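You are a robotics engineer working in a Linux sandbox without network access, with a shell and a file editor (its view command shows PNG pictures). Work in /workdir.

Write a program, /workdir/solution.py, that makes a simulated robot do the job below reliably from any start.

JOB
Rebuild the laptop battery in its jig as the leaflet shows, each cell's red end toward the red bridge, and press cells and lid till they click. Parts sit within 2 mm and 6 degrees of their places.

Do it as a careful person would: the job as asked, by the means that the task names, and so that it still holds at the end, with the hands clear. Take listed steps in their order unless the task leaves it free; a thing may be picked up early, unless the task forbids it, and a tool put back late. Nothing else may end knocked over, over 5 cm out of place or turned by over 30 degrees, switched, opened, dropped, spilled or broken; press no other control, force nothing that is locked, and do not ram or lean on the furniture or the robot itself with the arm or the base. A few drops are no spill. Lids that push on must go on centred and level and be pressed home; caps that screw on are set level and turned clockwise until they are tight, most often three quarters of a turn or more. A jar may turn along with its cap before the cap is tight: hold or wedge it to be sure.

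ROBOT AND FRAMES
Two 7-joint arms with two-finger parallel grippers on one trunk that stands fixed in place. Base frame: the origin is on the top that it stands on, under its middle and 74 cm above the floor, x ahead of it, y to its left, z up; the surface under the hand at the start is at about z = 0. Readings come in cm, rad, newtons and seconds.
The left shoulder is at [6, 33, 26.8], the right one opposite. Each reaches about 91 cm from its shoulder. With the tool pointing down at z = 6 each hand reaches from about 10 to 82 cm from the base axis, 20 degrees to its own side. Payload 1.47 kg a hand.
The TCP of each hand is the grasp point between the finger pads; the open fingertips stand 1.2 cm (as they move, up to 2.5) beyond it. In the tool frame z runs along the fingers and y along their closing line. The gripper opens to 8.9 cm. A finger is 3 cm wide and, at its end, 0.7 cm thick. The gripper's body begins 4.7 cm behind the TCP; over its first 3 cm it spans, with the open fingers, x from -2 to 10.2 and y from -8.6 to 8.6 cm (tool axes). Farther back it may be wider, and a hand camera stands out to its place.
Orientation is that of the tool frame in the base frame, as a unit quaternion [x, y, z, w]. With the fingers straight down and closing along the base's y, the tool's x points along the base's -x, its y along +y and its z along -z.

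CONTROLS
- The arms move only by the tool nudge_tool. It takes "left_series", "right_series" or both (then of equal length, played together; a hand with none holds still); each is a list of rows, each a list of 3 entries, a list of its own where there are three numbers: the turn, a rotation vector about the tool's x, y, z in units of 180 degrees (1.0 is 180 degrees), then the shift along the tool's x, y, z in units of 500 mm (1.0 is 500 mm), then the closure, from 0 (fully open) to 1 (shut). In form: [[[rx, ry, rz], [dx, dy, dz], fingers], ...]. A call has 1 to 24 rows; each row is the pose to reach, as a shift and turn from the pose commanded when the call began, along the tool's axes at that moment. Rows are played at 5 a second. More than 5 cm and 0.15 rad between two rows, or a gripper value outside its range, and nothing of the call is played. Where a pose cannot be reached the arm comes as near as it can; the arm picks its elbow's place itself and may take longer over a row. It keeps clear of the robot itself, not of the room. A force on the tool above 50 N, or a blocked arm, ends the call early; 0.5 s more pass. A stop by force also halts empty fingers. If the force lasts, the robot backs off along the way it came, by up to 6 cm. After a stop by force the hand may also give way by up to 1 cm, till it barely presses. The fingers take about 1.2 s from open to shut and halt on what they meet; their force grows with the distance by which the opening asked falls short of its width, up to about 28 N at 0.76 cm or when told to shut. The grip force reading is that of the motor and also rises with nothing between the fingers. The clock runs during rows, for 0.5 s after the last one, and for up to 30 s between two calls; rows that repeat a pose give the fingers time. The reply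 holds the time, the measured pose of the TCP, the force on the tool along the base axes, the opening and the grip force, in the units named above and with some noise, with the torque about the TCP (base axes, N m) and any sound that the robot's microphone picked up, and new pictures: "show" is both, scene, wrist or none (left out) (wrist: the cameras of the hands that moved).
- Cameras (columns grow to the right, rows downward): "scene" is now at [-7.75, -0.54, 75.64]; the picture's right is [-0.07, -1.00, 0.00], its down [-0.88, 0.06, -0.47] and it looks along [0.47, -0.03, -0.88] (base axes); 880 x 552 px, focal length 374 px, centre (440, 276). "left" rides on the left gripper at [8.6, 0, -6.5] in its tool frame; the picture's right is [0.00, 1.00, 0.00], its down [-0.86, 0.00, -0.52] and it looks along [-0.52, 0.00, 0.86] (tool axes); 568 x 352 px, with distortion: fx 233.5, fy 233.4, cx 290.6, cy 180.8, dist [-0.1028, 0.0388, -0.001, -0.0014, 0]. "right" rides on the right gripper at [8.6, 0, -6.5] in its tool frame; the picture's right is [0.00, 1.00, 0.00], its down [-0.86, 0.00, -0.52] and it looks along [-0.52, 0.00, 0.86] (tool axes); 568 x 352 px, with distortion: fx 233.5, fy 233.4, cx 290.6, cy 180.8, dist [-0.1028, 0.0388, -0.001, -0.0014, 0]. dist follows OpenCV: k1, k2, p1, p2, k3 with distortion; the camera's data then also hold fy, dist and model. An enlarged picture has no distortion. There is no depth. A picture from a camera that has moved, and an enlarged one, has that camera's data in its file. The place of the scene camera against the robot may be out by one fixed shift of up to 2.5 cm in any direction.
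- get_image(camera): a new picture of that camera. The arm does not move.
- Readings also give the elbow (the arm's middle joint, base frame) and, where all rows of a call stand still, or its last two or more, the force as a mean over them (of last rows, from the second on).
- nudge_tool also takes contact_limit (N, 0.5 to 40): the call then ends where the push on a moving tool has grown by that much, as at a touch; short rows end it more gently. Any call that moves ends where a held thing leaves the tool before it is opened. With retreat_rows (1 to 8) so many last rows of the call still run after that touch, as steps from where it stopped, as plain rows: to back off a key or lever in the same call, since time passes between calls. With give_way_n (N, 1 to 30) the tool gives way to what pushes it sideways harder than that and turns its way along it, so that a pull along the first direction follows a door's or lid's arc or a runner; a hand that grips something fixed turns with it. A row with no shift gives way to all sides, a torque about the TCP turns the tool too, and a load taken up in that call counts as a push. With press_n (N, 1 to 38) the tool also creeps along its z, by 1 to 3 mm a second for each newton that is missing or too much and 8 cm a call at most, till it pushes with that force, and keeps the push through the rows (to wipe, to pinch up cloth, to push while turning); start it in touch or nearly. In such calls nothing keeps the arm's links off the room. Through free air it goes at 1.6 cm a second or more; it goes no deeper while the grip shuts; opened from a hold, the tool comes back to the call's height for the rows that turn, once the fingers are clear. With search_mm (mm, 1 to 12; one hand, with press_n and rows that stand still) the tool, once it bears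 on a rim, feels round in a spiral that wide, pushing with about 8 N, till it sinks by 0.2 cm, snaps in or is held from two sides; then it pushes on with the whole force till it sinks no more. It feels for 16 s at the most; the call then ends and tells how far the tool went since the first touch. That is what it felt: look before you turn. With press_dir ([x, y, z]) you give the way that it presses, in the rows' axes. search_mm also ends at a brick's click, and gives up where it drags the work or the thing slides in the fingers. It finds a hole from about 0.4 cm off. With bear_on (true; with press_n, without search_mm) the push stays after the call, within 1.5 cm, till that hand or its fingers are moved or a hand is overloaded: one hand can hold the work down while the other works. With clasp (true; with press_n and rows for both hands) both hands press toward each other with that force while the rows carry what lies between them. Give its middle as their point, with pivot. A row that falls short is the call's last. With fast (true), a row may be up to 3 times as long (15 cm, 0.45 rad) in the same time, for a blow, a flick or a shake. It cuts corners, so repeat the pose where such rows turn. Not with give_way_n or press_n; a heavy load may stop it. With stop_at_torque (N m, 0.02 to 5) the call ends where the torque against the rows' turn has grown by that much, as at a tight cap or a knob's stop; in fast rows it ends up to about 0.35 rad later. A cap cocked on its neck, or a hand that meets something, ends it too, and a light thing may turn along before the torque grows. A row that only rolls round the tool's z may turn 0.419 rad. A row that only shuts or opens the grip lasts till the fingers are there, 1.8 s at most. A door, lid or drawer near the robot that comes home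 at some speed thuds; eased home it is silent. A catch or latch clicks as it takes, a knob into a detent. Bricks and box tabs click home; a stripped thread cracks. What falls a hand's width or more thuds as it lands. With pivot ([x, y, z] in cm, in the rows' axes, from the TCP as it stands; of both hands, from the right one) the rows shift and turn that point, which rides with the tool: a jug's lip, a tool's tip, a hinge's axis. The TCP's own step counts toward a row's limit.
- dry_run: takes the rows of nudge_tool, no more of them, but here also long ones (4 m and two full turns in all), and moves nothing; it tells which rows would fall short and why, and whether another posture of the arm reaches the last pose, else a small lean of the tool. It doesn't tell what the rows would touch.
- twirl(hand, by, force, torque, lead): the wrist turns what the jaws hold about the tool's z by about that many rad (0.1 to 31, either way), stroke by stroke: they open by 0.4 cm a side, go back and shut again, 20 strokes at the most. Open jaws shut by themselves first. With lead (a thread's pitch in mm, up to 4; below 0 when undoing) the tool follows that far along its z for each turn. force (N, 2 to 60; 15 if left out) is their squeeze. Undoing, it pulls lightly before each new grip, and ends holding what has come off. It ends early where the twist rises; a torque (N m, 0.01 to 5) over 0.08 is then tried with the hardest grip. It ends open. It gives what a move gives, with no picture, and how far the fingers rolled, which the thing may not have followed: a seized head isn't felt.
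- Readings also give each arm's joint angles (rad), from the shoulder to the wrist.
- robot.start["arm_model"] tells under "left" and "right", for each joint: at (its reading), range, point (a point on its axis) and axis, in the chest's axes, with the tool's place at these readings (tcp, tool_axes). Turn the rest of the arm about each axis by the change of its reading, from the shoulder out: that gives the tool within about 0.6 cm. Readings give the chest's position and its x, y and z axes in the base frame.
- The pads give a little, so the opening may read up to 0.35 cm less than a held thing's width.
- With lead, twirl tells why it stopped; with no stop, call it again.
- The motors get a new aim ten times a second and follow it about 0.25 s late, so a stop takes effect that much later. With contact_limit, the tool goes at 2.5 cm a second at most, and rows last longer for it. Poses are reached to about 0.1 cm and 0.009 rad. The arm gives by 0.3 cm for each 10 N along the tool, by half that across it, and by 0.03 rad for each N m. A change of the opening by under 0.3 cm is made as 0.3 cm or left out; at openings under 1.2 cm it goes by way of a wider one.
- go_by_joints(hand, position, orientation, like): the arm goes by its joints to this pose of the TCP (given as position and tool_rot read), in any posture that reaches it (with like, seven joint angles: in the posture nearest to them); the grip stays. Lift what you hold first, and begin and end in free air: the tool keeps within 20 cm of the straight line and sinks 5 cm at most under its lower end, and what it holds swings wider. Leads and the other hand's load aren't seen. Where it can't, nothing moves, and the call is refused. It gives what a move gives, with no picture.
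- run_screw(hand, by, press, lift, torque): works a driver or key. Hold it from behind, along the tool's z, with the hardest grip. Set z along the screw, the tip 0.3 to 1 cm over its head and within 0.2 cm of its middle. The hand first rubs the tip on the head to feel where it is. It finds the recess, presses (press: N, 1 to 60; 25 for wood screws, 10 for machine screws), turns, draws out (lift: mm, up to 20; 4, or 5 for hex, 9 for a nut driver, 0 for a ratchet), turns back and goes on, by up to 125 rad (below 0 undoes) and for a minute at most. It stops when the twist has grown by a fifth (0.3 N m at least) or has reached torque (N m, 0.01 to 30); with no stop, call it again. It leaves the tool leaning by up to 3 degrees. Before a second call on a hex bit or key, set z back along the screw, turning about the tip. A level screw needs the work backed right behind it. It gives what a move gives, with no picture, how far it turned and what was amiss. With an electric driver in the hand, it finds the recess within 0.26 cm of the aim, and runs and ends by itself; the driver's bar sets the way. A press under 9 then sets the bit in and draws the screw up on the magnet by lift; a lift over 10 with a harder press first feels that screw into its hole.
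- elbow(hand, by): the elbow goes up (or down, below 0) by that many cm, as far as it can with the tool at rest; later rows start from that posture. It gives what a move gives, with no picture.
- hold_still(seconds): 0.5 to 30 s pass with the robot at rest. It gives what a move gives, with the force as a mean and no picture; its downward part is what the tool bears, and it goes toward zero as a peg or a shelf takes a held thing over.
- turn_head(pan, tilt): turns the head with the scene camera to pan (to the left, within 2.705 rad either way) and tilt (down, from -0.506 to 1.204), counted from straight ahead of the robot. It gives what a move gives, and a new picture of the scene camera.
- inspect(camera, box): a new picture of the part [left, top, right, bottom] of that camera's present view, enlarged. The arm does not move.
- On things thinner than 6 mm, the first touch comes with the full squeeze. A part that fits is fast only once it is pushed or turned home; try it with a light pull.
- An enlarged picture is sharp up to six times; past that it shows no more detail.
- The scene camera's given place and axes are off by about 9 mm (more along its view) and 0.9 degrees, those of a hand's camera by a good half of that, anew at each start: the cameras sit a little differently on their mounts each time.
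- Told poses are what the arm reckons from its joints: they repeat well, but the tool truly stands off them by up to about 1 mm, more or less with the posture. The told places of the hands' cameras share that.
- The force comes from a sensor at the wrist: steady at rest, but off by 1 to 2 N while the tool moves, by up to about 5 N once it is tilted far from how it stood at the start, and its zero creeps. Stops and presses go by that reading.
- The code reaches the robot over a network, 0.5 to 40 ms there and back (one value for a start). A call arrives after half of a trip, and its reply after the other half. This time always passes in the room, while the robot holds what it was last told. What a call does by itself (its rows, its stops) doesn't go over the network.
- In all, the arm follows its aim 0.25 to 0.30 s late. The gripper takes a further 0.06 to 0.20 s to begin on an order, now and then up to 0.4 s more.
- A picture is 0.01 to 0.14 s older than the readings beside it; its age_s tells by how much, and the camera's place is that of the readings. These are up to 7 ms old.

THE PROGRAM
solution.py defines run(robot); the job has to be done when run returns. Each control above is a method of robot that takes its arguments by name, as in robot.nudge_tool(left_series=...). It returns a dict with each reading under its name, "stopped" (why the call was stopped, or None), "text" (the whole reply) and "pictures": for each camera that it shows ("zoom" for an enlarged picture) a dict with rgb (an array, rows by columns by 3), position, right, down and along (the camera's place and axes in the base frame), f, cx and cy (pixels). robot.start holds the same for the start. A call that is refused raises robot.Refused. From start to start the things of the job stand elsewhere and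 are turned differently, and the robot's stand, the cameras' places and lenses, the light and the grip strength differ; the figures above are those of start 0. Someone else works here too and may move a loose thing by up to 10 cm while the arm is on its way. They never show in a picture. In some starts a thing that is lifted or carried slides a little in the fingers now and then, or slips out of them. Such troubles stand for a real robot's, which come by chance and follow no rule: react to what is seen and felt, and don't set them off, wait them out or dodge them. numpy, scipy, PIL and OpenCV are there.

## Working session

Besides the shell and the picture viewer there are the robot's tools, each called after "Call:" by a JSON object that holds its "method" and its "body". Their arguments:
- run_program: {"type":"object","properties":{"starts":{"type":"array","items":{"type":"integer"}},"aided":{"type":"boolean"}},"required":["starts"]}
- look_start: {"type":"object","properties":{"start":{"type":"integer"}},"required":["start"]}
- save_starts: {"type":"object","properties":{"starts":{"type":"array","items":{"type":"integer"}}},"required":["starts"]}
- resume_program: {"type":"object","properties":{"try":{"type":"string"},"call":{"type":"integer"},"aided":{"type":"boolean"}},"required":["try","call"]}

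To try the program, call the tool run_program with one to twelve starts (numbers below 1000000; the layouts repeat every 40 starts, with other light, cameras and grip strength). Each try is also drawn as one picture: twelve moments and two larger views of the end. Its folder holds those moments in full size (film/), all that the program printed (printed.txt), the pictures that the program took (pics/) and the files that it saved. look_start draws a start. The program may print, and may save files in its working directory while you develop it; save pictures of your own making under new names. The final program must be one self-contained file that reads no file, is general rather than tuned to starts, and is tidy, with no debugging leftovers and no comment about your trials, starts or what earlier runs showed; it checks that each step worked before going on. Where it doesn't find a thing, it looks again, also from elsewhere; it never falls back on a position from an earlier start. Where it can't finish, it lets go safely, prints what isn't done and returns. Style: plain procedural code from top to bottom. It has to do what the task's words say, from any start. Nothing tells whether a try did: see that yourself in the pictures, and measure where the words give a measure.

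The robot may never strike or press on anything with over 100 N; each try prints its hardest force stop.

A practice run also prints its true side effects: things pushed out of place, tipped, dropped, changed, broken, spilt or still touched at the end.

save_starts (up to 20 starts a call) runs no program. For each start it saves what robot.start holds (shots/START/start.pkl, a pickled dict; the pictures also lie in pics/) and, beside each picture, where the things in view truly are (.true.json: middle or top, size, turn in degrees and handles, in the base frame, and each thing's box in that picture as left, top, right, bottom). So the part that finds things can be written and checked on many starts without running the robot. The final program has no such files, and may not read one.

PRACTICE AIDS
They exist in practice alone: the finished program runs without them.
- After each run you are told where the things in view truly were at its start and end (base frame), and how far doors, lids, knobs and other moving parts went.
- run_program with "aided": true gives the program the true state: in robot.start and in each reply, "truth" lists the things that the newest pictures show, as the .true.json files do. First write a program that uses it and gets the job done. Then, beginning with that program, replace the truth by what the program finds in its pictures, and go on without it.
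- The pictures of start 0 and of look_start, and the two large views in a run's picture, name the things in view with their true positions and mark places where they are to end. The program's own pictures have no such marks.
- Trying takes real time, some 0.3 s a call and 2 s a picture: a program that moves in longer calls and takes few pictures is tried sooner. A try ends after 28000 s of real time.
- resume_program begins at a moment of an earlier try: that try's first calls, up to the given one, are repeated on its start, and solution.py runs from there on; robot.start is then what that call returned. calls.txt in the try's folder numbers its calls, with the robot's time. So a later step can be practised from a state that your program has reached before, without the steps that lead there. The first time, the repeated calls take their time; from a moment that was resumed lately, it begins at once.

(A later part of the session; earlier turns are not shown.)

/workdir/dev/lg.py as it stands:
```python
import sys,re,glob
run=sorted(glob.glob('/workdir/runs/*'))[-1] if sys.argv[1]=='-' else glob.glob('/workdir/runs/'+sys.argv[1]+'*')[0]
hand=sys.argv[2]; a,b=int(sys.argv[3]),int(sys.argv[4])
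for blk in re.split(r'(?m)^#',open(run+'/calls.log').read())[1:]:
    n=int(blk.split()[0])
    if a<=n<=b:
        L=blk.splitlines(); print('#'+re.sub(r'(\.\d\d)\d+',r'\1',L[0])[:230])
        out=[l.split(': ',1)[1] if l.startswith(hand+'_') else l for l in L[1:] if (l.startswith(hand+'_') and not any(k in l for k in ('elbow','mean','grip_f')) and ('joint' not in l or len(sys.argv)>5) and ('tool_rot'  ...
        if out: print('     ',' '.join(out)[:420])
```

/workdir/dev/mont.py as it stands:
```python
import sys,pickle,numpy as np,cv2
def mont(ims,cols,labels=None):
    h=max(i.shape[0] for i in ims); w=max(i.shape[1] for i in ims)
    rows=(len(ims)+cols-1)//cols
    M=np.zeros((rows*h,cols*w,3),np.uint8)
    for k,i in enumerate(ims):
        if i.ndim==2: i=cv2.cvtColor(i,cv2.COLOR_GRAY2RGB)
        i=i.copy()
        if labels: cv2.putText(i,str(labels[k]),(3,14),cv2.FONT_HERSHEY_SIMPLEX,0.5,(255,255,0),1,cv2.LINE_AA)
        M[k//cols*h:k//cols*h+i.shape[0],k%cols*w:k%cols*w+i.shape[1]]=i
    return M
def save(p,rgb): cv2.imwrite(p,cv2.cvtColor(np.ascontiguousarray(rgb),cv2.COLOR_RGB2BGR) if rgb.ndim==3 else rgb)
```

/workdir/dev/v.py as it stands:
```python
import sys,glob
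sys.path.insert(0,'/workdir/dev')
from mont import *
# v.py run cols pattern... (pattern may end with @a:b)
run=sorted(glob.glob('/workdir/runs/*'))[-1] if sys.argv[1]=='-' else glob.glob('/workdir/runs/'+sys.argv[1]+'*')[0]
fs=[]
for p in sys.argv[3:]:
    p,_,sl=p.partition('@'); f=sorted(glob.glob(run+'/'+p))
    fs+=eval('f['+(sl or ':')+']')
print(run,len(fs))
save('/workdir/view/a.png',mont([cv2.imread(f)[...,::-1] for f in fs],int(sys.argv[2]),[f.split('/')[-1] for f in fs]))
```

Call:
{"method": "run_program", "body": {"starts": [4,2,19]}}

```text
start 4: the program ran to its end; ended at 792 s after 546 calls; force stops 0; side effects: none; picture: runs/015_start4/film.png
truly, at the start (base frame, cm): protection board middle [46.9, -26.0, 2.6], turned 0.0 degrees; blue contact bridge middle [25.6, -26.7, 1.6], turned 0.0 degrees; white contact bridge middle [30.4, -26.7, 1.6], turned 0.0 degrees; white contact bridge middle [35.2, -26.7, 1.6], turned 0.0 degrees; red contact bridge middle [40.0, -26.7, 1.6], turned 0.0 degrees; round cell middle [29.7, 21.6, 1.5], turned 87.0 degrees; round cell middle [22.4, 14.8, 1.9], turned -80.0 degrees; round cell middle [13.6, 24.3, 0.9], turned -57.0 degrees; round cell middle [47.7, 39.7, 0.9], turned -21.0 degrees; round cell middle [47.9, 18.9, 0.9], turned 95.0 degrees; round cell middle [39.0, 15.3, 1.7], turned -107.0 degrees; battery lid middle [36.4, -36.4, 1.5], turned 0.0 degrees; pack parts tray middle [36.4, -31.9, 0.8], turned -90.0 degrees; battery shell middle [30.8, -5.2, 2.0], turned -90.0 degrees; cell tray middle [33.8, 21.8, 1.0], turned -90.0 degrees; pack jig middle [30.8, -5.2, 1.0], turned -90.0 degrees
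truly, at the end (base frame, cm): protection board middle [30.8, -16.1, 2.6], turned -90.0 degrees; blue contact bridge middle [30.9, 6.7, 2.6], turned -91.0 degrees; white contact bridge middle [30.9, -7.3, 2.6], turned 89.0 degrees; white contact bridge middle [30.9, -0.3, 2.6], turned 89.0 degrees; red contact bridge middle [30.9, -14.3, 2.6], turned 90.0 degrees; round cell middle [32.6, -3.7, 2.6], turned -90.0 degrees; round cell middle [29.1, -3.7, 2.6], turned -90.0 degrees; round cell middle [32.6, 3.3, 2.6], turned -90.0 degrees; round cell middle [29.1, -10.7, 2.6], turned -91.0 degrees; battery lid middle [30.9, -5.1, 3.0], turned -90.0 degrees; pack parts tray middle [36.1, -31.8, 0.8], turned -89.0 degrees; cell tray middle [33.8, 21.8, 1.0], turned -90.0 degrees; battery shell middle [30.9, -5.1, 2.0], turned -90.0 degrees; pack jig middle [30.8, -5.2, 1.0], turned -90.0 degrees; battery leaflet middle [62.8, -5.2, 13.3], turned -90.0 degrees
 t=662 spot cell [0.84]
#457 t=664 spot cell [0.95]
#459 t=666 refine [-0.04  0.   -0.18  0.    6.01  0.  ] [0.87, 0.88]
#459 t=666 found cell right [ 16.92  16.61   0.86 -57.01   0.07   0.05]
#459 t=666 hold cost 3.8 final True width 1.8 lean 0 bite [2.7 0.6] held [  0.    0.    1.9 180.    0.  180. ]
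#462 t=670 refine [-0.01 -0.01  0.    0.    0.44  0.05] [0.88, 0.88, 0.79]
#464 t=676 reach True [ 0.04  0.01  0.02 -0.15  0.15  0.17]
#465 t=678 grasp gap 1.76
#473 t=689   jig [ 30.87  -5.07  -0.02 -89.85  -0.07  -0.  ] [0.88, 0.78] [ 0.12 -0.18 -0.1  -0.05  0.14 -0.53]
#473 t=689   held moved [ 0.07 -0.02  0.02  0.06 -0.5   0.28] [0.77]
#475 t=693   let go at [-8.42 -1.78  3.26  0.14 -0.04 -0.12] [-0.6, -0.5, 0.4]
#479 t=695   jig [ 30.87  -5.1   -0.   -89.82  -0.11  -0.02] [0.99, 0.87] [ 0.05 -0.09 -0.11  0.06  0.28 -0.17]
#479 t=695   misfit [-0.02  0.05  0.03] 2.59 0.61
#479 t=695   press
#482 t=701 heard: snap
#487 t=704   jig [ 30.88  -5.09  -0.01 -89.85  -0.02  -0.  ] [0.99, 0.89] [ 0.02 -0.1  -0.08 -0.02  0.19 -0.25]
#487 t=704   misfit [-0.04  0.09  0.03] 0.97 0.6
== checkpoint 11_487 at call 487
#487 t=704 STEP 11 lid
#491 t=710 spot lid [0.32, 0.25, 0.19, 0.06, 0.03, 0.0]
#492 t=710 spot lid [0.78, 0.19, 0.16, 0.07, 0.04, 0.03]
#494 t=713 refine [ 0.28  0.16 -0.48  7.81  2.62  0.39] [0.79, 0.71]
#494 t=713 found lid right [ 34.29 -36.37   1.42   0.9   -0.24  -0.37]
#494 t=713 hold cost 2.7 final True width 6 lean 0 bite [2.88 1.2 ] held [ -0.    -0.     1.68   0.     0.   180.  ]
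#497 t=716 refine [-0.01  0.03  0.05  0.61  0.15 -0.1 ] [0.79, 0.7, 0.73]
#499 t=722 reach True [ 0.04  0.04 -0.02 -0.1   0.02 -0.23]
#500 t=724 grasp gap 6.01
#508 t=736   jig [ 30.88  -5.09  -0.01 -89.85   0.     0.  ] [0.0, 0.94] [ 0.06 -0.16 -0.08 -0.1   0.18 -0.54]
#508 t=736   held moved [ 1.95  0.01  0.18 -0.62 -0.35 -0.29] [0.55, 0.88]
#511 t=737   jig [ 30.88  -5.09  -0.01 -89.85   0.     0.  ] [0.0, 0.93] [ 0.06 -0.16 -0.08 -0.11  0.17 -0.54]
#511 t=737   held moved [ 0.01  0.01 -0.04  0.11  0.19 -0.04] [0.87]
#513 t=743   let go at [-0.04  0.04  2.93  0.11  0.35 -0.13] [-0.7, -0.9, 0.7]
#517 t=745   jig [ 30.92  -5.13   0.03 -89.92   0.05  -0.  ] [0.93, 0.97] [ 0.03 -0.2  -0.12 -0.09  0.12 -0.43]
#517 t=745   misfit [-0.09  0.05  0.08] 0.73 0.96
#517 t=745   press
#523 t=756 heard: snap
#543 t=781   jig [ 30.93  -5.09  -0.03 -89.89  -0.06   0.  ] [1.0, 0.99] [ 0.03 -0.15 -0.03 -0.07  0.22 -0.33]
#543 t=781   misfit [-0.04  0.08  0.01] 0.21 1.0
#546 t=792 END

start 2: the program ran to its end; ended at 840 s after 603 calls; force stops 0; side effects: bp cell6 is still touched; picture: runs/015_start2/film.png
truly, at the start (base frame, cm): protection board middle [50.0, -27.1, 1.9], turned 70.0 degrees; blue contact bridge middle [25.0, -27.0, 1.6], turned 0.0 degrees; white contact bridge middle [29.8, -27.0, 1.6], turned 0.0 degrees; white contact bridge middle [34.6, -27.0, 1.6], turned 0.0 degrees; red contact bridge middle [39.4, -27.0, 1.6], turned 0.0 degrees; round cell middle [19.5, 24.3, 0.9], turned 95.0 degrees; round cell middle [17.9, 18.9, 0.9], turned -153.0 degrees; round cell middle [29.7, 13.7, 1.8], turned -81.0 degrees; round cell middle [28.8, 28.1, 1.7], turned 97.0 degrees; round cell middle [49.2, 27.9, 0.9], turned -139.0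 degrees; round cell middle [45.5, 20.8, 1.9], turned 44.0 degrees; battery lid middle [35.8, -36.7, 1.5], turned 0.0 degrees; battery leaflet middle [62.7, -9.6, 13.3], turned -91.0 degrees; battery shell middle [30.8, -5.2, 2.0], turned -90.0 degrees; pack parts tray middle [35.8, -32.2, 0.8], turned -90.0 degrees; cell tray middle [33.8, 21.8, 1.0], turned -90.0 degrees
truly, at the end (base frame, cm): protection board middle [30.8, -16.2, 2.6], turned -90.0 degrees; blue contact bridge middle [30.8, 6.7, 2.6], turned -90.0 degrees; white contact bridge middle [30.8, -7.3, 2.6], turned 90.0 degrees; white contact bridge middle [30.8, -0.4, 2.6], turned 91.0 degrees; red contact bridge middle [30.9, -14.4, 2.6], turned -90.0 degrees; round cell middle [19.5, 24.3, 0.9], turned 95.0 degrees; round cell middle [29.1, -10.8, 2.6], turned -90.0 degrees; round cell middle [32.6, -10.8, 2.6], turned -90.0 degrees; round cell middle [32.6, -3.8, 2.6], turned -89.0 degrees; round cell middle [32.6, 3.2, 2.6], turned -90.0 degrees; round cell middle [29.1, -10.8, 5.1], turned -90.0 degrees; battery lid middle [35.5, -36.7, 1.5], turned 1.0 degrees; battery shell middle [30.8, -5.2, 2.0], turned -90.0 degrees; pack jig middle [30.8, -5.2, 1.0], turned -90.0 degrees; pack parts tray middle [35.4, -32.2, 0.8], turned -89.0 degrees; battery leaflet middle [62.7, -9.6, 13.3], turned -91.0 degrees
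]
#569 t=816   jig [ 30.85  -5.23  -0.   -90.12   0.02  -0.01] [0.82, 0.79] [-0.04 -0.17 -0.06  0.11 -0.15  0.11]
#569 t=816   held moved [-0.   -0.01 -0.01  0.06  0.06 -0.06] [0.61]
#574 t=819   jig [ 30.85  -5.24  -0.03 -90.1   -0.     0.  ] [0.82, 0.78] [-0.06 -0.17 -0.02  0.09 -0.13  0.09]
#574 t=819   held moved [ 0.01  0.01 -0.01  0.05  0.1  -0.12] [0.58]
#579 t=823   jig [ 30.84  -5.23  -0.02 -90.11  -0.02  -0.01] [0.79, 0.77] [-0.05 -0.16 -0.05  0.09 -0.1   0.09]
#579 t=823   held moved [-0.   -0.   -0.    0.07  0.05  0.03] [0.62]
#584 t=826   jig [ 30.86  -5.24  -0.01 -90.12   0.03  -0.02] [0.83, 0.79] [-0.06 -0.18 -0.05  0.11 -0.15  0.11]
#584 t=826   held moved [-0.   -0.01  0.01  0.05 -0.21  0.23] [0.64]
#589 t=829   jig [ 30.85  -5.23  -0.01 -90.13  -0.    -0.02] [0.79, 0.78] [-0.05 -0.17 -0.05  0.1  -0.13  0.12]
#589 t=829   held moved [ 0.   -0.   -0.01  0.05 -0.01  0.09] [0.61]
#594 t=833   jig [ 30.86  -5.22   0.   -90.08   0.03  -0.02] [0.79, 0.77] [-0.04 -0.18 -0.06  0.1  -0.16  0.07]
#594 t=833   held moved [-0.02  0.01  0.03  0.06  0.05 -0.3 ] [0.59]
#599 t=836   jig [ 30.85  -5.23  -0.01 -90.1   -0.01  -0.01] [0.82, 0.77] [-0.05 -0.17 -0.05  0.09 -0.12  0.09]
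#599 t=836   held moved [ 0.03  0.   -0.02  0.06 -0.    0.15] [0.58]
#602 t=840 TROUBLE the cell does not go in
Traceback (most recent call last):
  File "solution.py", line 1232, in run
    else: _run(robot)
          ~~~~^^^^^^^
  File "solution.py", line 1094, in run
    work()
    ~~~~^^
  File "solution.py", line 1103, in work
    fit_part(part, seat)
    ~~~~~~~~^^^^^^^^^^^^
  File "solution.py", line 1156, in g
    r = f(*a, **k)
  File "solution.py", line 1077, in fit_part
    insert(seat)
    ~~~~~~^^^^^^
  File "solution.py", line 1038, in insert
    raise Trouble(f'the {part.name} does not go in')
          ~~~~~~~^^^^^^^^^^^^^^^^^^^^^^^^^^^^^^^^^^^
  File "solution.py", line 1180, in __init__
    def __init__(self, m): super().__init__(m); say('TROUBLE', m); DBG.troubles += 1; DBG.troubles > MAXT and (_ for _ in ()).throw(SystemExit('too many troubles'))
                                                                                                              ~~~~~~~~~~~~~~~~~~~~~^^^^^^^^^^^^^^^^^^^^^^^^^^^^^^^^^
  File "solution.py", line 1180, in <genexpr>
    def __init__(self, m): super().__init__(m); say('TROUBLE', m); DBG.troubles += 1; DBG.troubles > MAXT and (_ for _ in ()).throw(SystemExit('too many troubles'))
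SystemExit: too many troubles
#602 t=840 END

start 19: the program ran to its end; ended at 717 s after 505 calls; force stops 0; side effects: none; picture: runs/015_start19/film.png
truly, at the start (base frame, cm): protection board middle [41.2, -25.0, 2.6], turned 4.0 degrees; blue contact bridge middle [19.9, -26.9, 1.6], turned 4.0 degrees; white contact bridge middle [24.7, -26.6, 1.6], turned 4.0 degrees; white contact bridge middle [29.5, -26.3, 1.6], turned 4.0 degrees; red contact bridge middle [34.3, -26.0, 1.6], turned 4.0 degrees; round cell middle [29.5, 38.8, 0.9], turned -44.0 degrees; round cell middle [40.8, 29.6, 1.9], turned 11.0 degrees; round cell middle [31.7, 30.2, 1.8], turned -96.0 degrees; round cell middle [7.9, 21.3, 0.9], turned -68.0 degrees; round cell middle [43.7, 20.4, 1.4], turned 179.0 degrees; round cell middle [47.6, 15.4, 0.9], turned -80.0 degrees; battery lid middle [31.3, -35.9, 1.5], turned 4.0 degrees; pack parts tray middle [31.0, -31.4, 0.8], turned -86.0 degrees; cell tray middle [28.7, 21.6, 1.0], turned -89.0 degrees; battery leaflet middle [58.5, -4.7, 13.3], turned -90.0 degrees; battery shell middle [25.8, -5.2, 2.0], turned -90.0 degrees
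truly, at the end (base frame, cm): protection board middle [25.9, -16.1, 2.6], turned -90.0 degrees; round cell middle [27.6, -3.7, 2.6], turned -90.0 degrees; round cell middle [24.1, 3.3, 2.6], turned -90.0 degrees; round cell middle [24.1, -3.7, 2.6], turned -90.0 degrees; round cell middle [24.1, -10.7, 2.6], turned -90.0 degrees; round cell middle [27.6, 3.3, 2.6], turned -90.0 degrees; battery lid middle [25.9, -5.1, 3.0], turned -90.0 degrees; pack parts tray middle [30.8, -31.4, 0.8], turned -86.0 degrees; cell tray middle [28.7, 21.6, 1.0], turned -89.0 degrees; battery shell middle [25.9, -5.1, 2.0], turned -90.0 degrees; pack jig middle [25.8, -5.2, 1.0], turned -90.0 degrees; battery leaflet middle [58.5, -4.7, 13.3], turned -90.0 degrees
5  0.   -0.07] 1.17 0.62
#403 t=576   press
#407 t=583 heard: snap
#411 t=585   jig [ 25.8   -5.17   0.   -89.93  -0.01  -0.  ] [0.97, 0.97] [ 0.13  0.1  -0.14  0.13 -0.12 -0.17]
#411 t=585   misfit [ 0.09  0.07 -0.02] 0.74 0.75
== checkpoint 10_411 at call 411
#411 t=585 STEP 10 cell
#416 t=592 spot cell [0.62]
#418 t=594 refine [ 0.05 -0.   -0.06  0.   23.91 -0.12] [0.79, 0.79]
#418 t=594 found cell left [40.9  29.72  1.82 11.43 18.5   0.01]
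#418 t=594 hold cost 4.6 final True width 1.8 lean 19 bite [2.7 0.6] held [ -1.65  -0.     1.9    0.     0.   180.  ]
#421 t=599 refine [-0.01  0.   -0.01  0.   -0.27 -0.03] [0.79, 0.79, 0.85]
#423 t=605 reach True [-0.02  0.05  0.03  0.01  0.08  0.13]
#424 t=607 grasp gap 1.79
#434 t=617   jig [ 25.82  -5.23  -0.   -89.72   0.     0.01] [0.73, 0.78] [ 0.05  0.08 -0.08 -0.05 -0.08 -0.28]
#434 t=617   held moved [ 0.09  0.02  0.   -0.    0.23 -0.56] [0.7]
#436 t=622   let go at [-8.37 -1.71  3.19  0.01 -0.08  0.08] [0.6, -0.1, 0.0]
#440 t=624   jig [ 25.84  -5.19   0.   -89.96  -0.03  -0.  ] [1.0, 1.0] [ 0.11  0.07 -0.08 -0.04 -0.06 -0.02]
#440 t=624   misfit [-0.02 -0.   -0.1 ] 0.23 0.71
#440 t=624   press
#444 t=631 heard: snap
#448 t=632   jig [ 25.77  -5.15  -0.02 -89.94  -0.04  -0.01] [0.89, 1.0] [ 0.14  0.14 -0.05 -0.03 -0.05 -0.06]
#448 t=632   misfit [ 0.09  0.07 -0.05] 0.7 0.74
== checkpoint 11_448 at call 448
#448 t=632 STEP 11 lid
#450 t=635 spot lid [1.0, 0.24, 0.24, 0.07, 0.0]
#452 t=637 refine [ 0.01 -0.05 -0.13 -1.81  0.8  -0.22] [1.0, 1.0]
#452 t=637 found lid right [ 31.27 -36.02   1.28   4.5    0.14  -2.41]
#452 t=637 hold cost 3.8 final True width 6 lean 2 bite [2.88 1.2 ] held [ -0.    -0.     1.68   0.     0.   180.  ]
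#455 t=641 refine [-0.08  0.05 -0.15  2.71 -0.1  -0.07] [1.0, 1.0, 0.99]
#457 t=648 reach True [-0.    0.    0.01 -0.05 -0.06  0.07]
#458 t=649 grasp gap 6.0
#466 t=662   jig [ 25.77  -5.15  -0.02 -89.94   0.     0.  ] [0.0, 0.94] [ 0.1  -0.16  0.02 -0.07 -0.04 -0.45]
#466 t=662   held moved [-0.02  0.02 -0.16 -1.18 -0.18  0.19] [0.8]
#468 t=667   let go at [-0.05  0.03  3.   -0.17  0.2  -0.34] [0.4, -0.7, 1.1]
#472 t=670   jig [ 25.84  -5.23   0.05 -89.89  -0.01   0.  ] [0.89, 1.0] [ 0.02 -0.19 -0.07 -0.02 -0.05 -0.27]
#472 t=670   misfit [ 0.04 -0.    0.13] 0.89 0.97
#472 t=670   press
#478 t=680 heard: snap
#498 t=706   jig [ 25.83  -5.13   0.02 -89.87  -0.04   0.  ] [1.0, 0.99] [ 0.08 -0.13  0.   -0.05  0.02 -0.24]
#498 t=706   misfit [-0.05  0.06  0.03] 0.72 1.0
#501 t=717 END
```

```bash
cd /workdir; ls runs | tail -4; for r in 015_start4 015_start19 015_start2; do echo "=== $r"; grep -E "STEP|TROUBLE|STOP|REFUSED|reach False|put down|hand over|cpu" runs/$r/printed.txt | cut -c1-170; done
```

```text
014_start4
015_start19
015_start2
015_start4
=== 015_start4
#34 t=41 STEP 0 board
#63 t=80 STEP 1 red bridge
#88 t=115 STEP 2 blue bridge
#120 t=165 STEP 3 white bridge
#125 t=171 TROUBLE no white bridge is there
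#150 t=206 STEP 4 white bridge
#175 t=241 STEP 5 cell
#214 t=298 STEP 6 cell
#229 t=324 TROUBLE the cell is not where it was seen
#229 t=324 STEP 6 cell
#265 t=378 STEP 7 cell
#302 t=430 STEP 8 cell
#314 t=450 reach False [ 0.    0.   -1.1  -0.06  0.24  0.16]
#321 t=460 reach False [ 0.03  0.01 -1.07  0.17  0.02  0.04]
#328 t=471 reach False [-0.01 -0.01 -1.26 -0.05  0.03  0.3 ]
#335 t=483 reach False [-0.06  0.   -0.94 -0.24  0.13 -0.2 ]
#342 t=495 reach False [ 0.02 -0.02 -1.14 -0.07 -0.12  0.07]
#349 t=506 reach False [-0.26 -0.02 -0.91 -0.    0.08  0.13]
#358 t=519 put down
#377 t=556 STOP nudge_tool stopped in row 5 (left hand): the held thing left the tool; the commanded pose is now the measured one
#377 t=556 TROUBLE the cell slipped out
#377 t=556 put down
#379 t=558 STEP 8 cell
#412 t=604 STEP 9 cell
#449 t=655 STEP 10 cell
#487 t=704 STEP 11 lid
=== 015_start19
#28 t=34 STEP 0 board
#58 t=79 STEP 1 red bridge
#83 t=113 STEP 2 blue bridge
#106 go_by_joints REFUSED it found no way there; nothing moved [ 0.136 -0.62  -0.007  2.477  0.312  1.33   1.358] [ 0.236 -0.63  -0.045  2.554  0.429  1.274  1.37 ]
#108 go_by_joints REFUSED it found no way there; nothing moved [ 0.073 -0.613 -0.002  2.402  0.18   1.381  1.363] [ 0.236 -0.63  -0.045  2.554  0.429  1.274  1.37 ]
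#110 go_by_joints REFUSED it found no way there; nothing moved [ 0.48  -0.22  -0.244  1.794 -0.243  1.466  1.367] [ 0.236 -0.63  -0.045  2.554  0.429  1.274  1.37 ]
#111 go_by_joints REFUSED it found no way there; nothing moved [-0.246 -0.45  -0.351  1.904 -0.223  1.391  1.361] [-0.93  -0.688 -0.498  2.007 -0.218  1.323  1.367]
#111 t=161 TROUBLE the right arm has no clear way
#111 t=161 put down
#122 t=183 STEP 2 blue bridge
#128 t=191 TROUBLE the blue bridge is not where it was seen
#160 t=231 STEP 3 white bridge
#186 t=268 STEP 4 white bridge
#212 t=310 STEP 5 cell
#248 t=362 STEP 6 cell
#284 t=414 STEP 7 cell
#321 t=464 STEP 8 cell
#356 t=514 STEP 9 cell
#368 t=533 reach False [-0.02 -0.03 -1.06  0.02  0.14  0.16]
#372 t=536 TROUBLE the cell is not where it was seen
#372 t=536 STEP 9 cell
#411 t=585 STEP 10 cell
#448 t=632 STEP 11 lid
=== 015_start2
#28 t=36 STEP 0 board
#49 t=66 hand over
#75 t=111 STEP 1 red bridge
#137 t=180 TROUBLE the red bridge does not go in
#137 t=180 put down
#146 t=198 STEP 1 red bridge
#159 t=218 TROUBLE the fingers missed the red bridge
#159 t=218 STEP 1 red bridge
#178 t=241 hand over
#185 t=250 TROUBLE the red bridge is not where it was seen
#185 t=250 put down
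#192 t=264 STEP 1 red bridge
#206 t=284 hand over
#235 t=329 STEP 2 blue bridge
#264 t=379 STEP 3 white bridge
#289 t=419 STEP 4 white bridge
#314 t=455 STEP 5 cell
#349 t=509 STEP 6 cell
#372 go_by_joints REFUSED it found no way there; nothing moved [ 0.539 -0.288  0.106  2.173  0.583  2.236 -0.185] [ 0.538 -0.287  0.106  2.174  0.583  2.234  2.42 ]
#393 t=577 STEP 7 cell
#399 t=589 TROUBLE the right arm has no clear way
#435 t=641 STEP 8 cell
#471 t=699 TROUBLE the cell is not home
#471 t=699 STEP 8 cell
#480 t=711 TROUBLE the cell is not where it was seen
#480 t=711 STEP 8 cell
#537 t=766 TROUBLE the cell does not go in
#537 t=766 put down
#545 t=782 STEP 8 cell
#602 t=840 TROUBLE the cell does not go in
    def __init__(self, m): super().__init__(m); say('TROUBLE', m); DBG.troubles += 1; DBG.troubles > MAXT and (_ for _ in ()).throw(SystemExit('too many troubles'))
    def __init__(self, m): super().__init__(m); say('TROUBLE', m); DBG.troubles += 1; DBG.troubles > MAXT and (_ for _ in ()).throw(SystemExit('too many troubles'))
```

View /workdir/runs/015_start4/film.png

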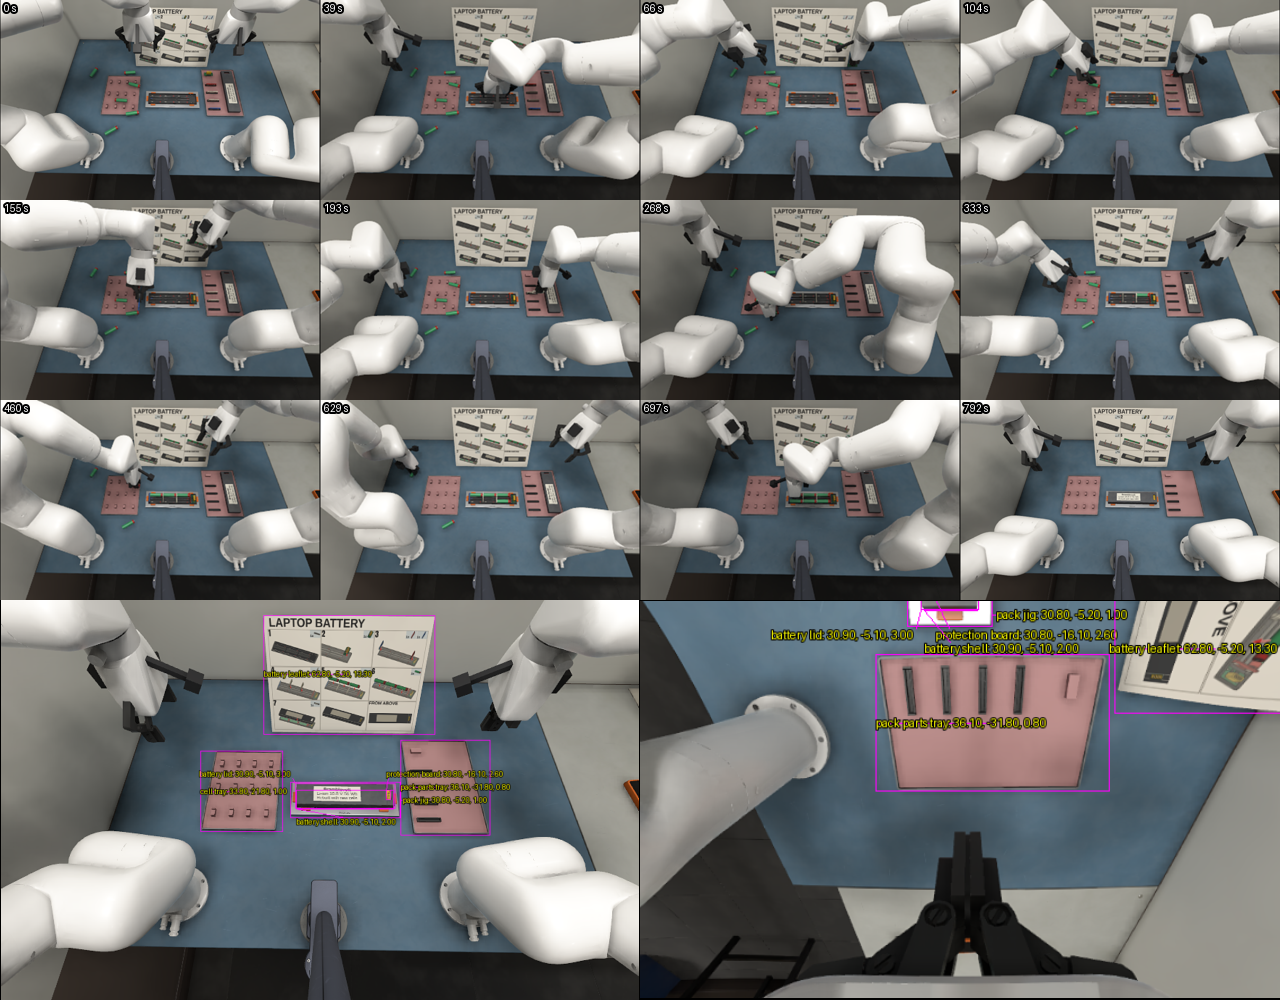

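```bash
cd /workdir && sed -n '/STEP 0/,/#235 /p' runs/015_start2/printed.txt | grep -v -E "checkpoint|  jig" | cut -c1-190; sed -n '/#435 .*STEP/,/#500 /p' runs/015_start2/printed.txt | cut -c1-190 | head -40; head -5 runs/015_start2/printed.txt; python3 dev/lg.py 015_start2 right 96 104
```

```text
#28 t=36 STEP 0 board
#32 t=36 survey board:(50,-27) red bridge:(40,-27) blue bridge:(25,-27) white bridge:(32,-28)(37,-28)(34,-27)(62,-54)(50,-25)(5,-28)(-2,32)(-1,35) cell:(30,14)(29,29)(20,25)(49,28)(18,19)(46
#34 t=40 spot board [0.92]
#38 t=46 refine [ 0.15 -0.05  0.02  0.29 -1.78  2.04] [0.77, 0.72]
#38 t=46 found board right [ 49.88 -27.05   1.77  60.41  84.27  84.61]
solution.py:1157: UserWarning: Gimbal lock detected. Setting third angle to zero since it is not possible to uniquely determine all angles.
  if after: after(r, *a, **k)
#38 t=46 hold cost 7.9 final False width 4.9 lean 6 bite [1.3 1.5] held [ -0.85   0.     1.68   0.   -90.     0.  ]
#44 t=56 refine [-0.08  0.03  0.02  0.14  2.01 -0.6 ] [0.91, 0.73, 0.78]
#46 t=62 reach True [-0.03  0.   -0.02 -0.    0.24 -0.13]
#47 t=64 grasp gap 4.89
#49 t=66 hand over
#56 t=78 refine [-0.06 -0.03 -0.08 -0.27 -1.19  0.27] [0.68, 0.86]
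#58 t=85 reach True [ 0.04  0.01 -0.08 -0.16  0.09  0.12]
#59 t=86 grasp gap 0.93
#59 t=86   let go at [  -5.27    2.28   17.96 -149.95   -0.03   -0.13] [-0.5, -3.4, 0.7]
#69 t=104   held moved [-0.04 -0.01  0.04  0.76 -0.72 -0.06] [0.88]
#71 t=108   let go at [10.95 -0.    2.54 -0.08  0.03 -0.15] [0.3, 0.0, 0.1]
#75 t=111   misfit [-0.   -0.02  0.  ] 0.37 0.75
#75 t=111 STEP 1 red bridge
#79 t=118 spot red bridge [0.97]
#81 t=121 refine [-0.03 -0.06 -0.18 -4.18  6.25 -0.57] [0.83, 0.68]
#81 t=121 found red bridge right [ 39.31 -27.12   1.63  -0.79   8.94  -5.35]
#81 t=121 hold cost 3.1 final True width 0.4 lean 10 bite [2.73 0.55] held [ -0.     0.     2.31  90.     0.   180.  ]
#84 t=126 refine [-0.04  0.02  0.06  0.47  3.03  0.07] [0.89, 0.67, 0.77]
#86 t=132 reach True [-0.05  0.04 -0.02  0.    0.06 -0.07]
#87 t=133 grasp gap 0.39
#96 t=148   held moved [ 0.03  0.08 -0.49 -0.09 -3.91 -0.27] [0.83]
#99 t=149   held moved [-0.02 -0.   -0.01 -0.23  0.97  0.05] [0.82]
#104 t=152   held moved [ 0.01 -0.   -0.01 -0.41 -0.37 -0.1 ] [0.85]
#109 t=156   held moved [-0.01  0.01 -0.01 -0.25 -0.1  -0.14] [0.82]
#114 t=160   held moved [ 0.01  0.01 -0.   -0.11  0.   -0.21] [0.8]
#119 t=165   held moved [-0.01 -0.01  0.01 -0.21 -0.02  0.1 ] [0.78]
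#124 t=168   held moved [ 0.   -0.01  0.    0.   -0.08  0.14] [0.84]
#129 t=172   held moved [-0.03  0.   -0.02  0.16  0.2   0.06] [0.84]
#134 t=176   held moved [ 0.03  0.    0.02  0.08 -0.21 -0.12] [0.85]
#137 t=180 TROUBLE the red bridge does not go in
the red bridge does not go in; trying again
#137 t=180 put down
#144 t=195   let go at [ 0.06 10.72  1.3  89.84 10.8  -8.12] [0.2, -0.5, 0.8]
#146 t=198 STEP 1 red bridge
#149 t=202 spot red bridge [0.89]
#151 t=203 refine [ 0.24 -0.04 -0.03 -0.67  6.16 -7.94] [0.81, 0.9]
#151 t=203 found red bridge right [41.99 -5.37  0.22 -2.21 87.23 -1.56]
#151 t=203 hold cost 6.0 final False width 5.3 lean 3 bite [1.8  0.31] held [  0.    0.    2.1   0.  -90.    0. ]
#154 t=206 refine [-0.03 -0.02 -0.01 -0.02  1.54  0.02] [0.8, 0.9, 0.86]
#156 t=212 reach True [-0.03 -0.03 -0.    0.06 -0.08  0.06]
#159 t=218 TROUBLE the fingers missed the red bridge
the fingers missed the red bridge; trying again
#159 t=218 STEP 1 red bridge
#165 t=221 survey board: red bridge:(46,4) blue bridge:(25,-27) white bridge:(32,-28)(37,-28)(35,-27)(54,-21)(62,-54)(5,-27)(32,-17)(-2,32)(2,29) cell:(30,14)(29,29)(20,25)(49,28)(18,19)(46,
#168 t=226 spot red bridge [0.8]
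#170 t=228 refine [ 0.57  0.08 -0.01 -0.79  9.49 13.17] [0.81, 0.87]
#170 t=228 found red bridge left [ 46.05   3.57   0.21 177.59  84.85 178.39]
#170 t=228 hold cost 6.3 final False width 5.3 lean 5 bite [1.8  0.24] held [ -0.     0.     2.17   0.   -90.     0.  ]
#173 t=230 refine [ 0.1   0.01  0.01 -0.12 -5.95  0.15] [0.8, 0.9, 0.9]
#175 t=237 reach True [-0.03  0.03  0.01 -0.1  -0.11  0.3 ]
#176 t=238 grasp gap 5.31
#178 t=241 hand over
#185 t=250 TROUBLE the red bridge is not where it was seen
#185 t=250 refine [ 0.04  0.07 -0.08  0.63  3.26 -0.43] [0.0, 0.9]
the red bridge is not where it was seen; trying again
#185 t=250 put down
#190 t=261   let go at [ -6.87  10.94   0.23 -76.07  88.93  14.47] [0.3, 0.4, 0.2]
#192 t=264 STEP 1 red bridge
#196 t=270 spot red bridge [0.81]
#198 t=271 refine [ 0.03 -0.01 -0.01  0.02  8.19  4.34] [0.81, 0.81]
#198 t=271 found red bridge left [  41.77    1.63    0.33  179.2    86.1  -179.96]
#198 t=271 hold cost 6.1 final False width 5.3 lean 4 bite [1.8  0.27] held [ -0.     0.     2.14   0.   -90.     0.  ]
#201 t=274 refine [ 0.01  0.01  0.   -0.   -0.39  0.06] [0.81, 0.81, 0.82]
#203 t=280 reach True [ 0.03  0.05 -0.02  0.15  0.07  0.2 ]
#204 t=282 grasp gap 5.31
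#206 t=284 hand over
#214 t=295 refine [ 0.11 -0.15 -0.06  0.16 -2.09 -0.02] [0.81, 0.85]
#216 t=301 reach True [-0.    0.01  0.08  0.11  0.12 -0.18]
#217 t=302 grasp gap 0.39
#217 t=302   let go at [-5.23  2.17 18.01  0.44 60.11  0.49] [0.1, -0.1, 0.0]
#229 t=323   held moved [-0.07  0.02 -0.04  0.58  0.15 -0.11] [0.8]
#231 t=326   let go at [ 9.05  0.03  2.88  0.04  0.11 -0.12] [0.4, 0.0, 0.9]
#435 t=641 STEP 8 cell
#439 t=648 spot cell [0.91, 0.79]
#442 t=655 refine [-0.06  0.01 -0.31 -0.    5.6   0.12] [0.85, 0.82]
#442 t=655 found cell right [  17.79   18.85    0.75 -153.07   -0.4     0.05]
#442 t=655 hold cost 2.8 final True width 1.8 lean 0 bite [2.7 0.6] held [  0.    0.    1.9 180.    0.  180. ]
#445 t=659 refine [-0.01  0.04  0.08 -0.    0.12  0.03] [0.85, 0.85, 0.76]
#447 t=665 reach True [ 0.03  0.01 -0.01 -0.1   0.11  0.01]
#448 t=667 grasp gap 1.77
#456 t=681   jig [ 30.78  -5.28  -0.02 -90.05   0.     0.  ] [0.9, 0.67] [ 0.01 -0.06  0.    0.05 -0.12 -0.35]
#456 t=681   held moved [-0.    0.03  0.02  0.02 -0.43  0.35] [0.72]
#458 t=686   let go at [ 5.6  -1.73  3.12  0.1  -0.17 -0.11] [0.8, 0.3, 0.8]
#462 t=688   jig [ 30.79  -5.27   0.02 -90.13  -0.03  -0.03] [0.82, 0.76] [ 0.02 -0.07 -0.03  0.05 -0.06 -0.37]
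#462 t=688   misfit [ 0.14 -0.04 -0.26] 0.53 0.57
#462 t=688   press
#467 t=697 heard: snap
#471 t=699   jig [ 30.78  -5.26  -0.   -90.11   0.01  -0.06] [0.94, 0.78] [ 0.01 -0.05  0.02  0.07 -0.09 -0.38]
#471 t=699   misfit [ 0.34  0.01 -0.23] 0.34 0.6
#471 t=699 TROUBLE the cell is not home
the cell is not home; trying again
== checkpoint 8_471 at call 471
#471 t=699 STEP 8 cell
#475 t=705 spot cell [0.78, 0.68]
#477 t=706 refine [ 0.12 -0.19 -1.59 -0.01  5.92 -0.4 ] [0.46, 0.68]
#477 t=706 found cell right [32.3  -9.3   2.97 90.34 -0.79  0.11]
#477 t=706 hold cost 4.5 final True width 1.8 lean 1 bite [2.7 0.6] held [ -0.    0.    1.9   0.    0.  180. ]
#480 t=711 TROUBLE the cell is not where it was seen
#480 t=711 refine [ 0.05 -0.14 -0.27 -0.    1.56 -0.56] [0.44, 0.67, 0.32]
the cell is not where it was seen; trying again
== checkpoint 8_480 at call 480
#480 t=711 STEP 8 cell
#483 t=714 spot cell [0.98]
#485 t=715 refine [ 0.03  0.    0.16  0.   -4.64  0.06] [0.89, 0.85]
#485 t=715 found cell left [45.5  20.83  1.82 43.64 -6.39  0.  ]
#485 t=715 hold cost 5.3 final True width 1.8 lean 6 bite [2.7 0.6] held [ -0.    0.    1.9   0.    0.  180. ]
#488 t=719 refine [-0.   -0.01 -0.03  0.   -0.07 -0.05] [0.88, 0.85, 0.87]
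#490 t=725 reach True [-0.02 -0.06 -0.03  0.05 -0.18 -0.03]
#491 t=727 grasp gap 1.8
#499 t=739   jig [ 30.86  -5.22  -0.01 -90.06   0.02  -0.  ] [0.79, 0.77] [-0.03 -0.18 -0.05  0.06 -0.11  0.03]
#499 t=739   held moved [ 0.05 -0.04 -0.06  0.05  0.29 -0.49] [0.62]
#504 t=743   jig [ 30.82  -5.25  -0.01 -90.07   0.01   0.  ] [0.82, 0.76] [-0.06 -0.15 -0.05  0.03 -0.11  0.05]
#1 t=0 room [ 54.34  74.36  51.74 -31.11  14.89]
#16 t=20 cal left [ 30.83  -5.22  -0.   -90.08  -0.     0.  ] [ 0.14 -0.08  0.24 -0.41  0.13 -0.39] 0.82 [0.97 1.   1.01]
#27 t=36 cal right [ 30.75  -5.27  -0.   -89.99  -0.    -0.  ] [ 0.16  0.14  0.58  0.28 -0.56  0.42] 0.85 [0.97 1.   1.01]
#28 t=36 room [ 54.73  73.99  52.58 -27.63  10.97]
== checkpoint 0 at call 28
#96 inspect {'camera': 'left', 'box': [241, 139, 339, 200]}
#97 nudge_tool {'right_series': array([ 0.00,  0.02,  0.00, -0.09 , -0.04,  0.51,  1.   ]), 'contact_limit': 4}
      [30.93, -14.27, 6.15] [-0.3, -0.1, 0.5] [0.04, -0.07, 0.01] 0.39
#98 inspect {'camera': 'right', 'box': [157, 113, 515, 335]}
#99 inspect {'camera': 'left', 'box': [241, 139, 339, 200]}
#100 nudge_tool {'right_series': array([ 0.00, -0.00, -0.   ,  0.02,  0.00,  0.48,  1.   ])}
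      [30.97, -14.33, 5.67] [0.0, -0.2, 0.3] [0.05, -0.02, 0.0] 0.39
#101 nudge_tool {'right_series': array([-0.   , -0.   , -0.   , -0.07,  0.00,  1.49,  1.   ]), 'contact_limit': 5}
      [30.94, -14.3, 5.05] [0.1, -0.3, 1.3] [0.04, 0.02, 0.01] 0.39 stopped in row 8 (right hand): the force on the tool changed by as much as was asked; the commanded pose now lies on the row's line, as far along as the tool got
#102 nudge_tool {'right_series': array([-0.   , -0.   , -0.   ,  0.05, -0.00, -1.10,  1.   ])}
      [30.9, -14.42, 6.12] [-0.1, -0.2, 0.3] [0.04, -0.03, 0.0] 0.39
#103 inspect {'camera': 'right', 'box': [159, 112, 521, 336]}
#104 inspect {'camera': 'left', 'box': [241, 139, 339, 200]}
```

```bash
cd /workdir && python3 dev/v.py 015_start2 4 'fit_00[34]*close*' 'fit_005*close*' 'fit_007*mis*' 'fit_009*held*' 'fit_010*held*@:2' 'fit_013*held*@-2:' 'fit_01[5-9]*close*' | tail -1
```

```text
/workdir/runs/015_start2 31
```

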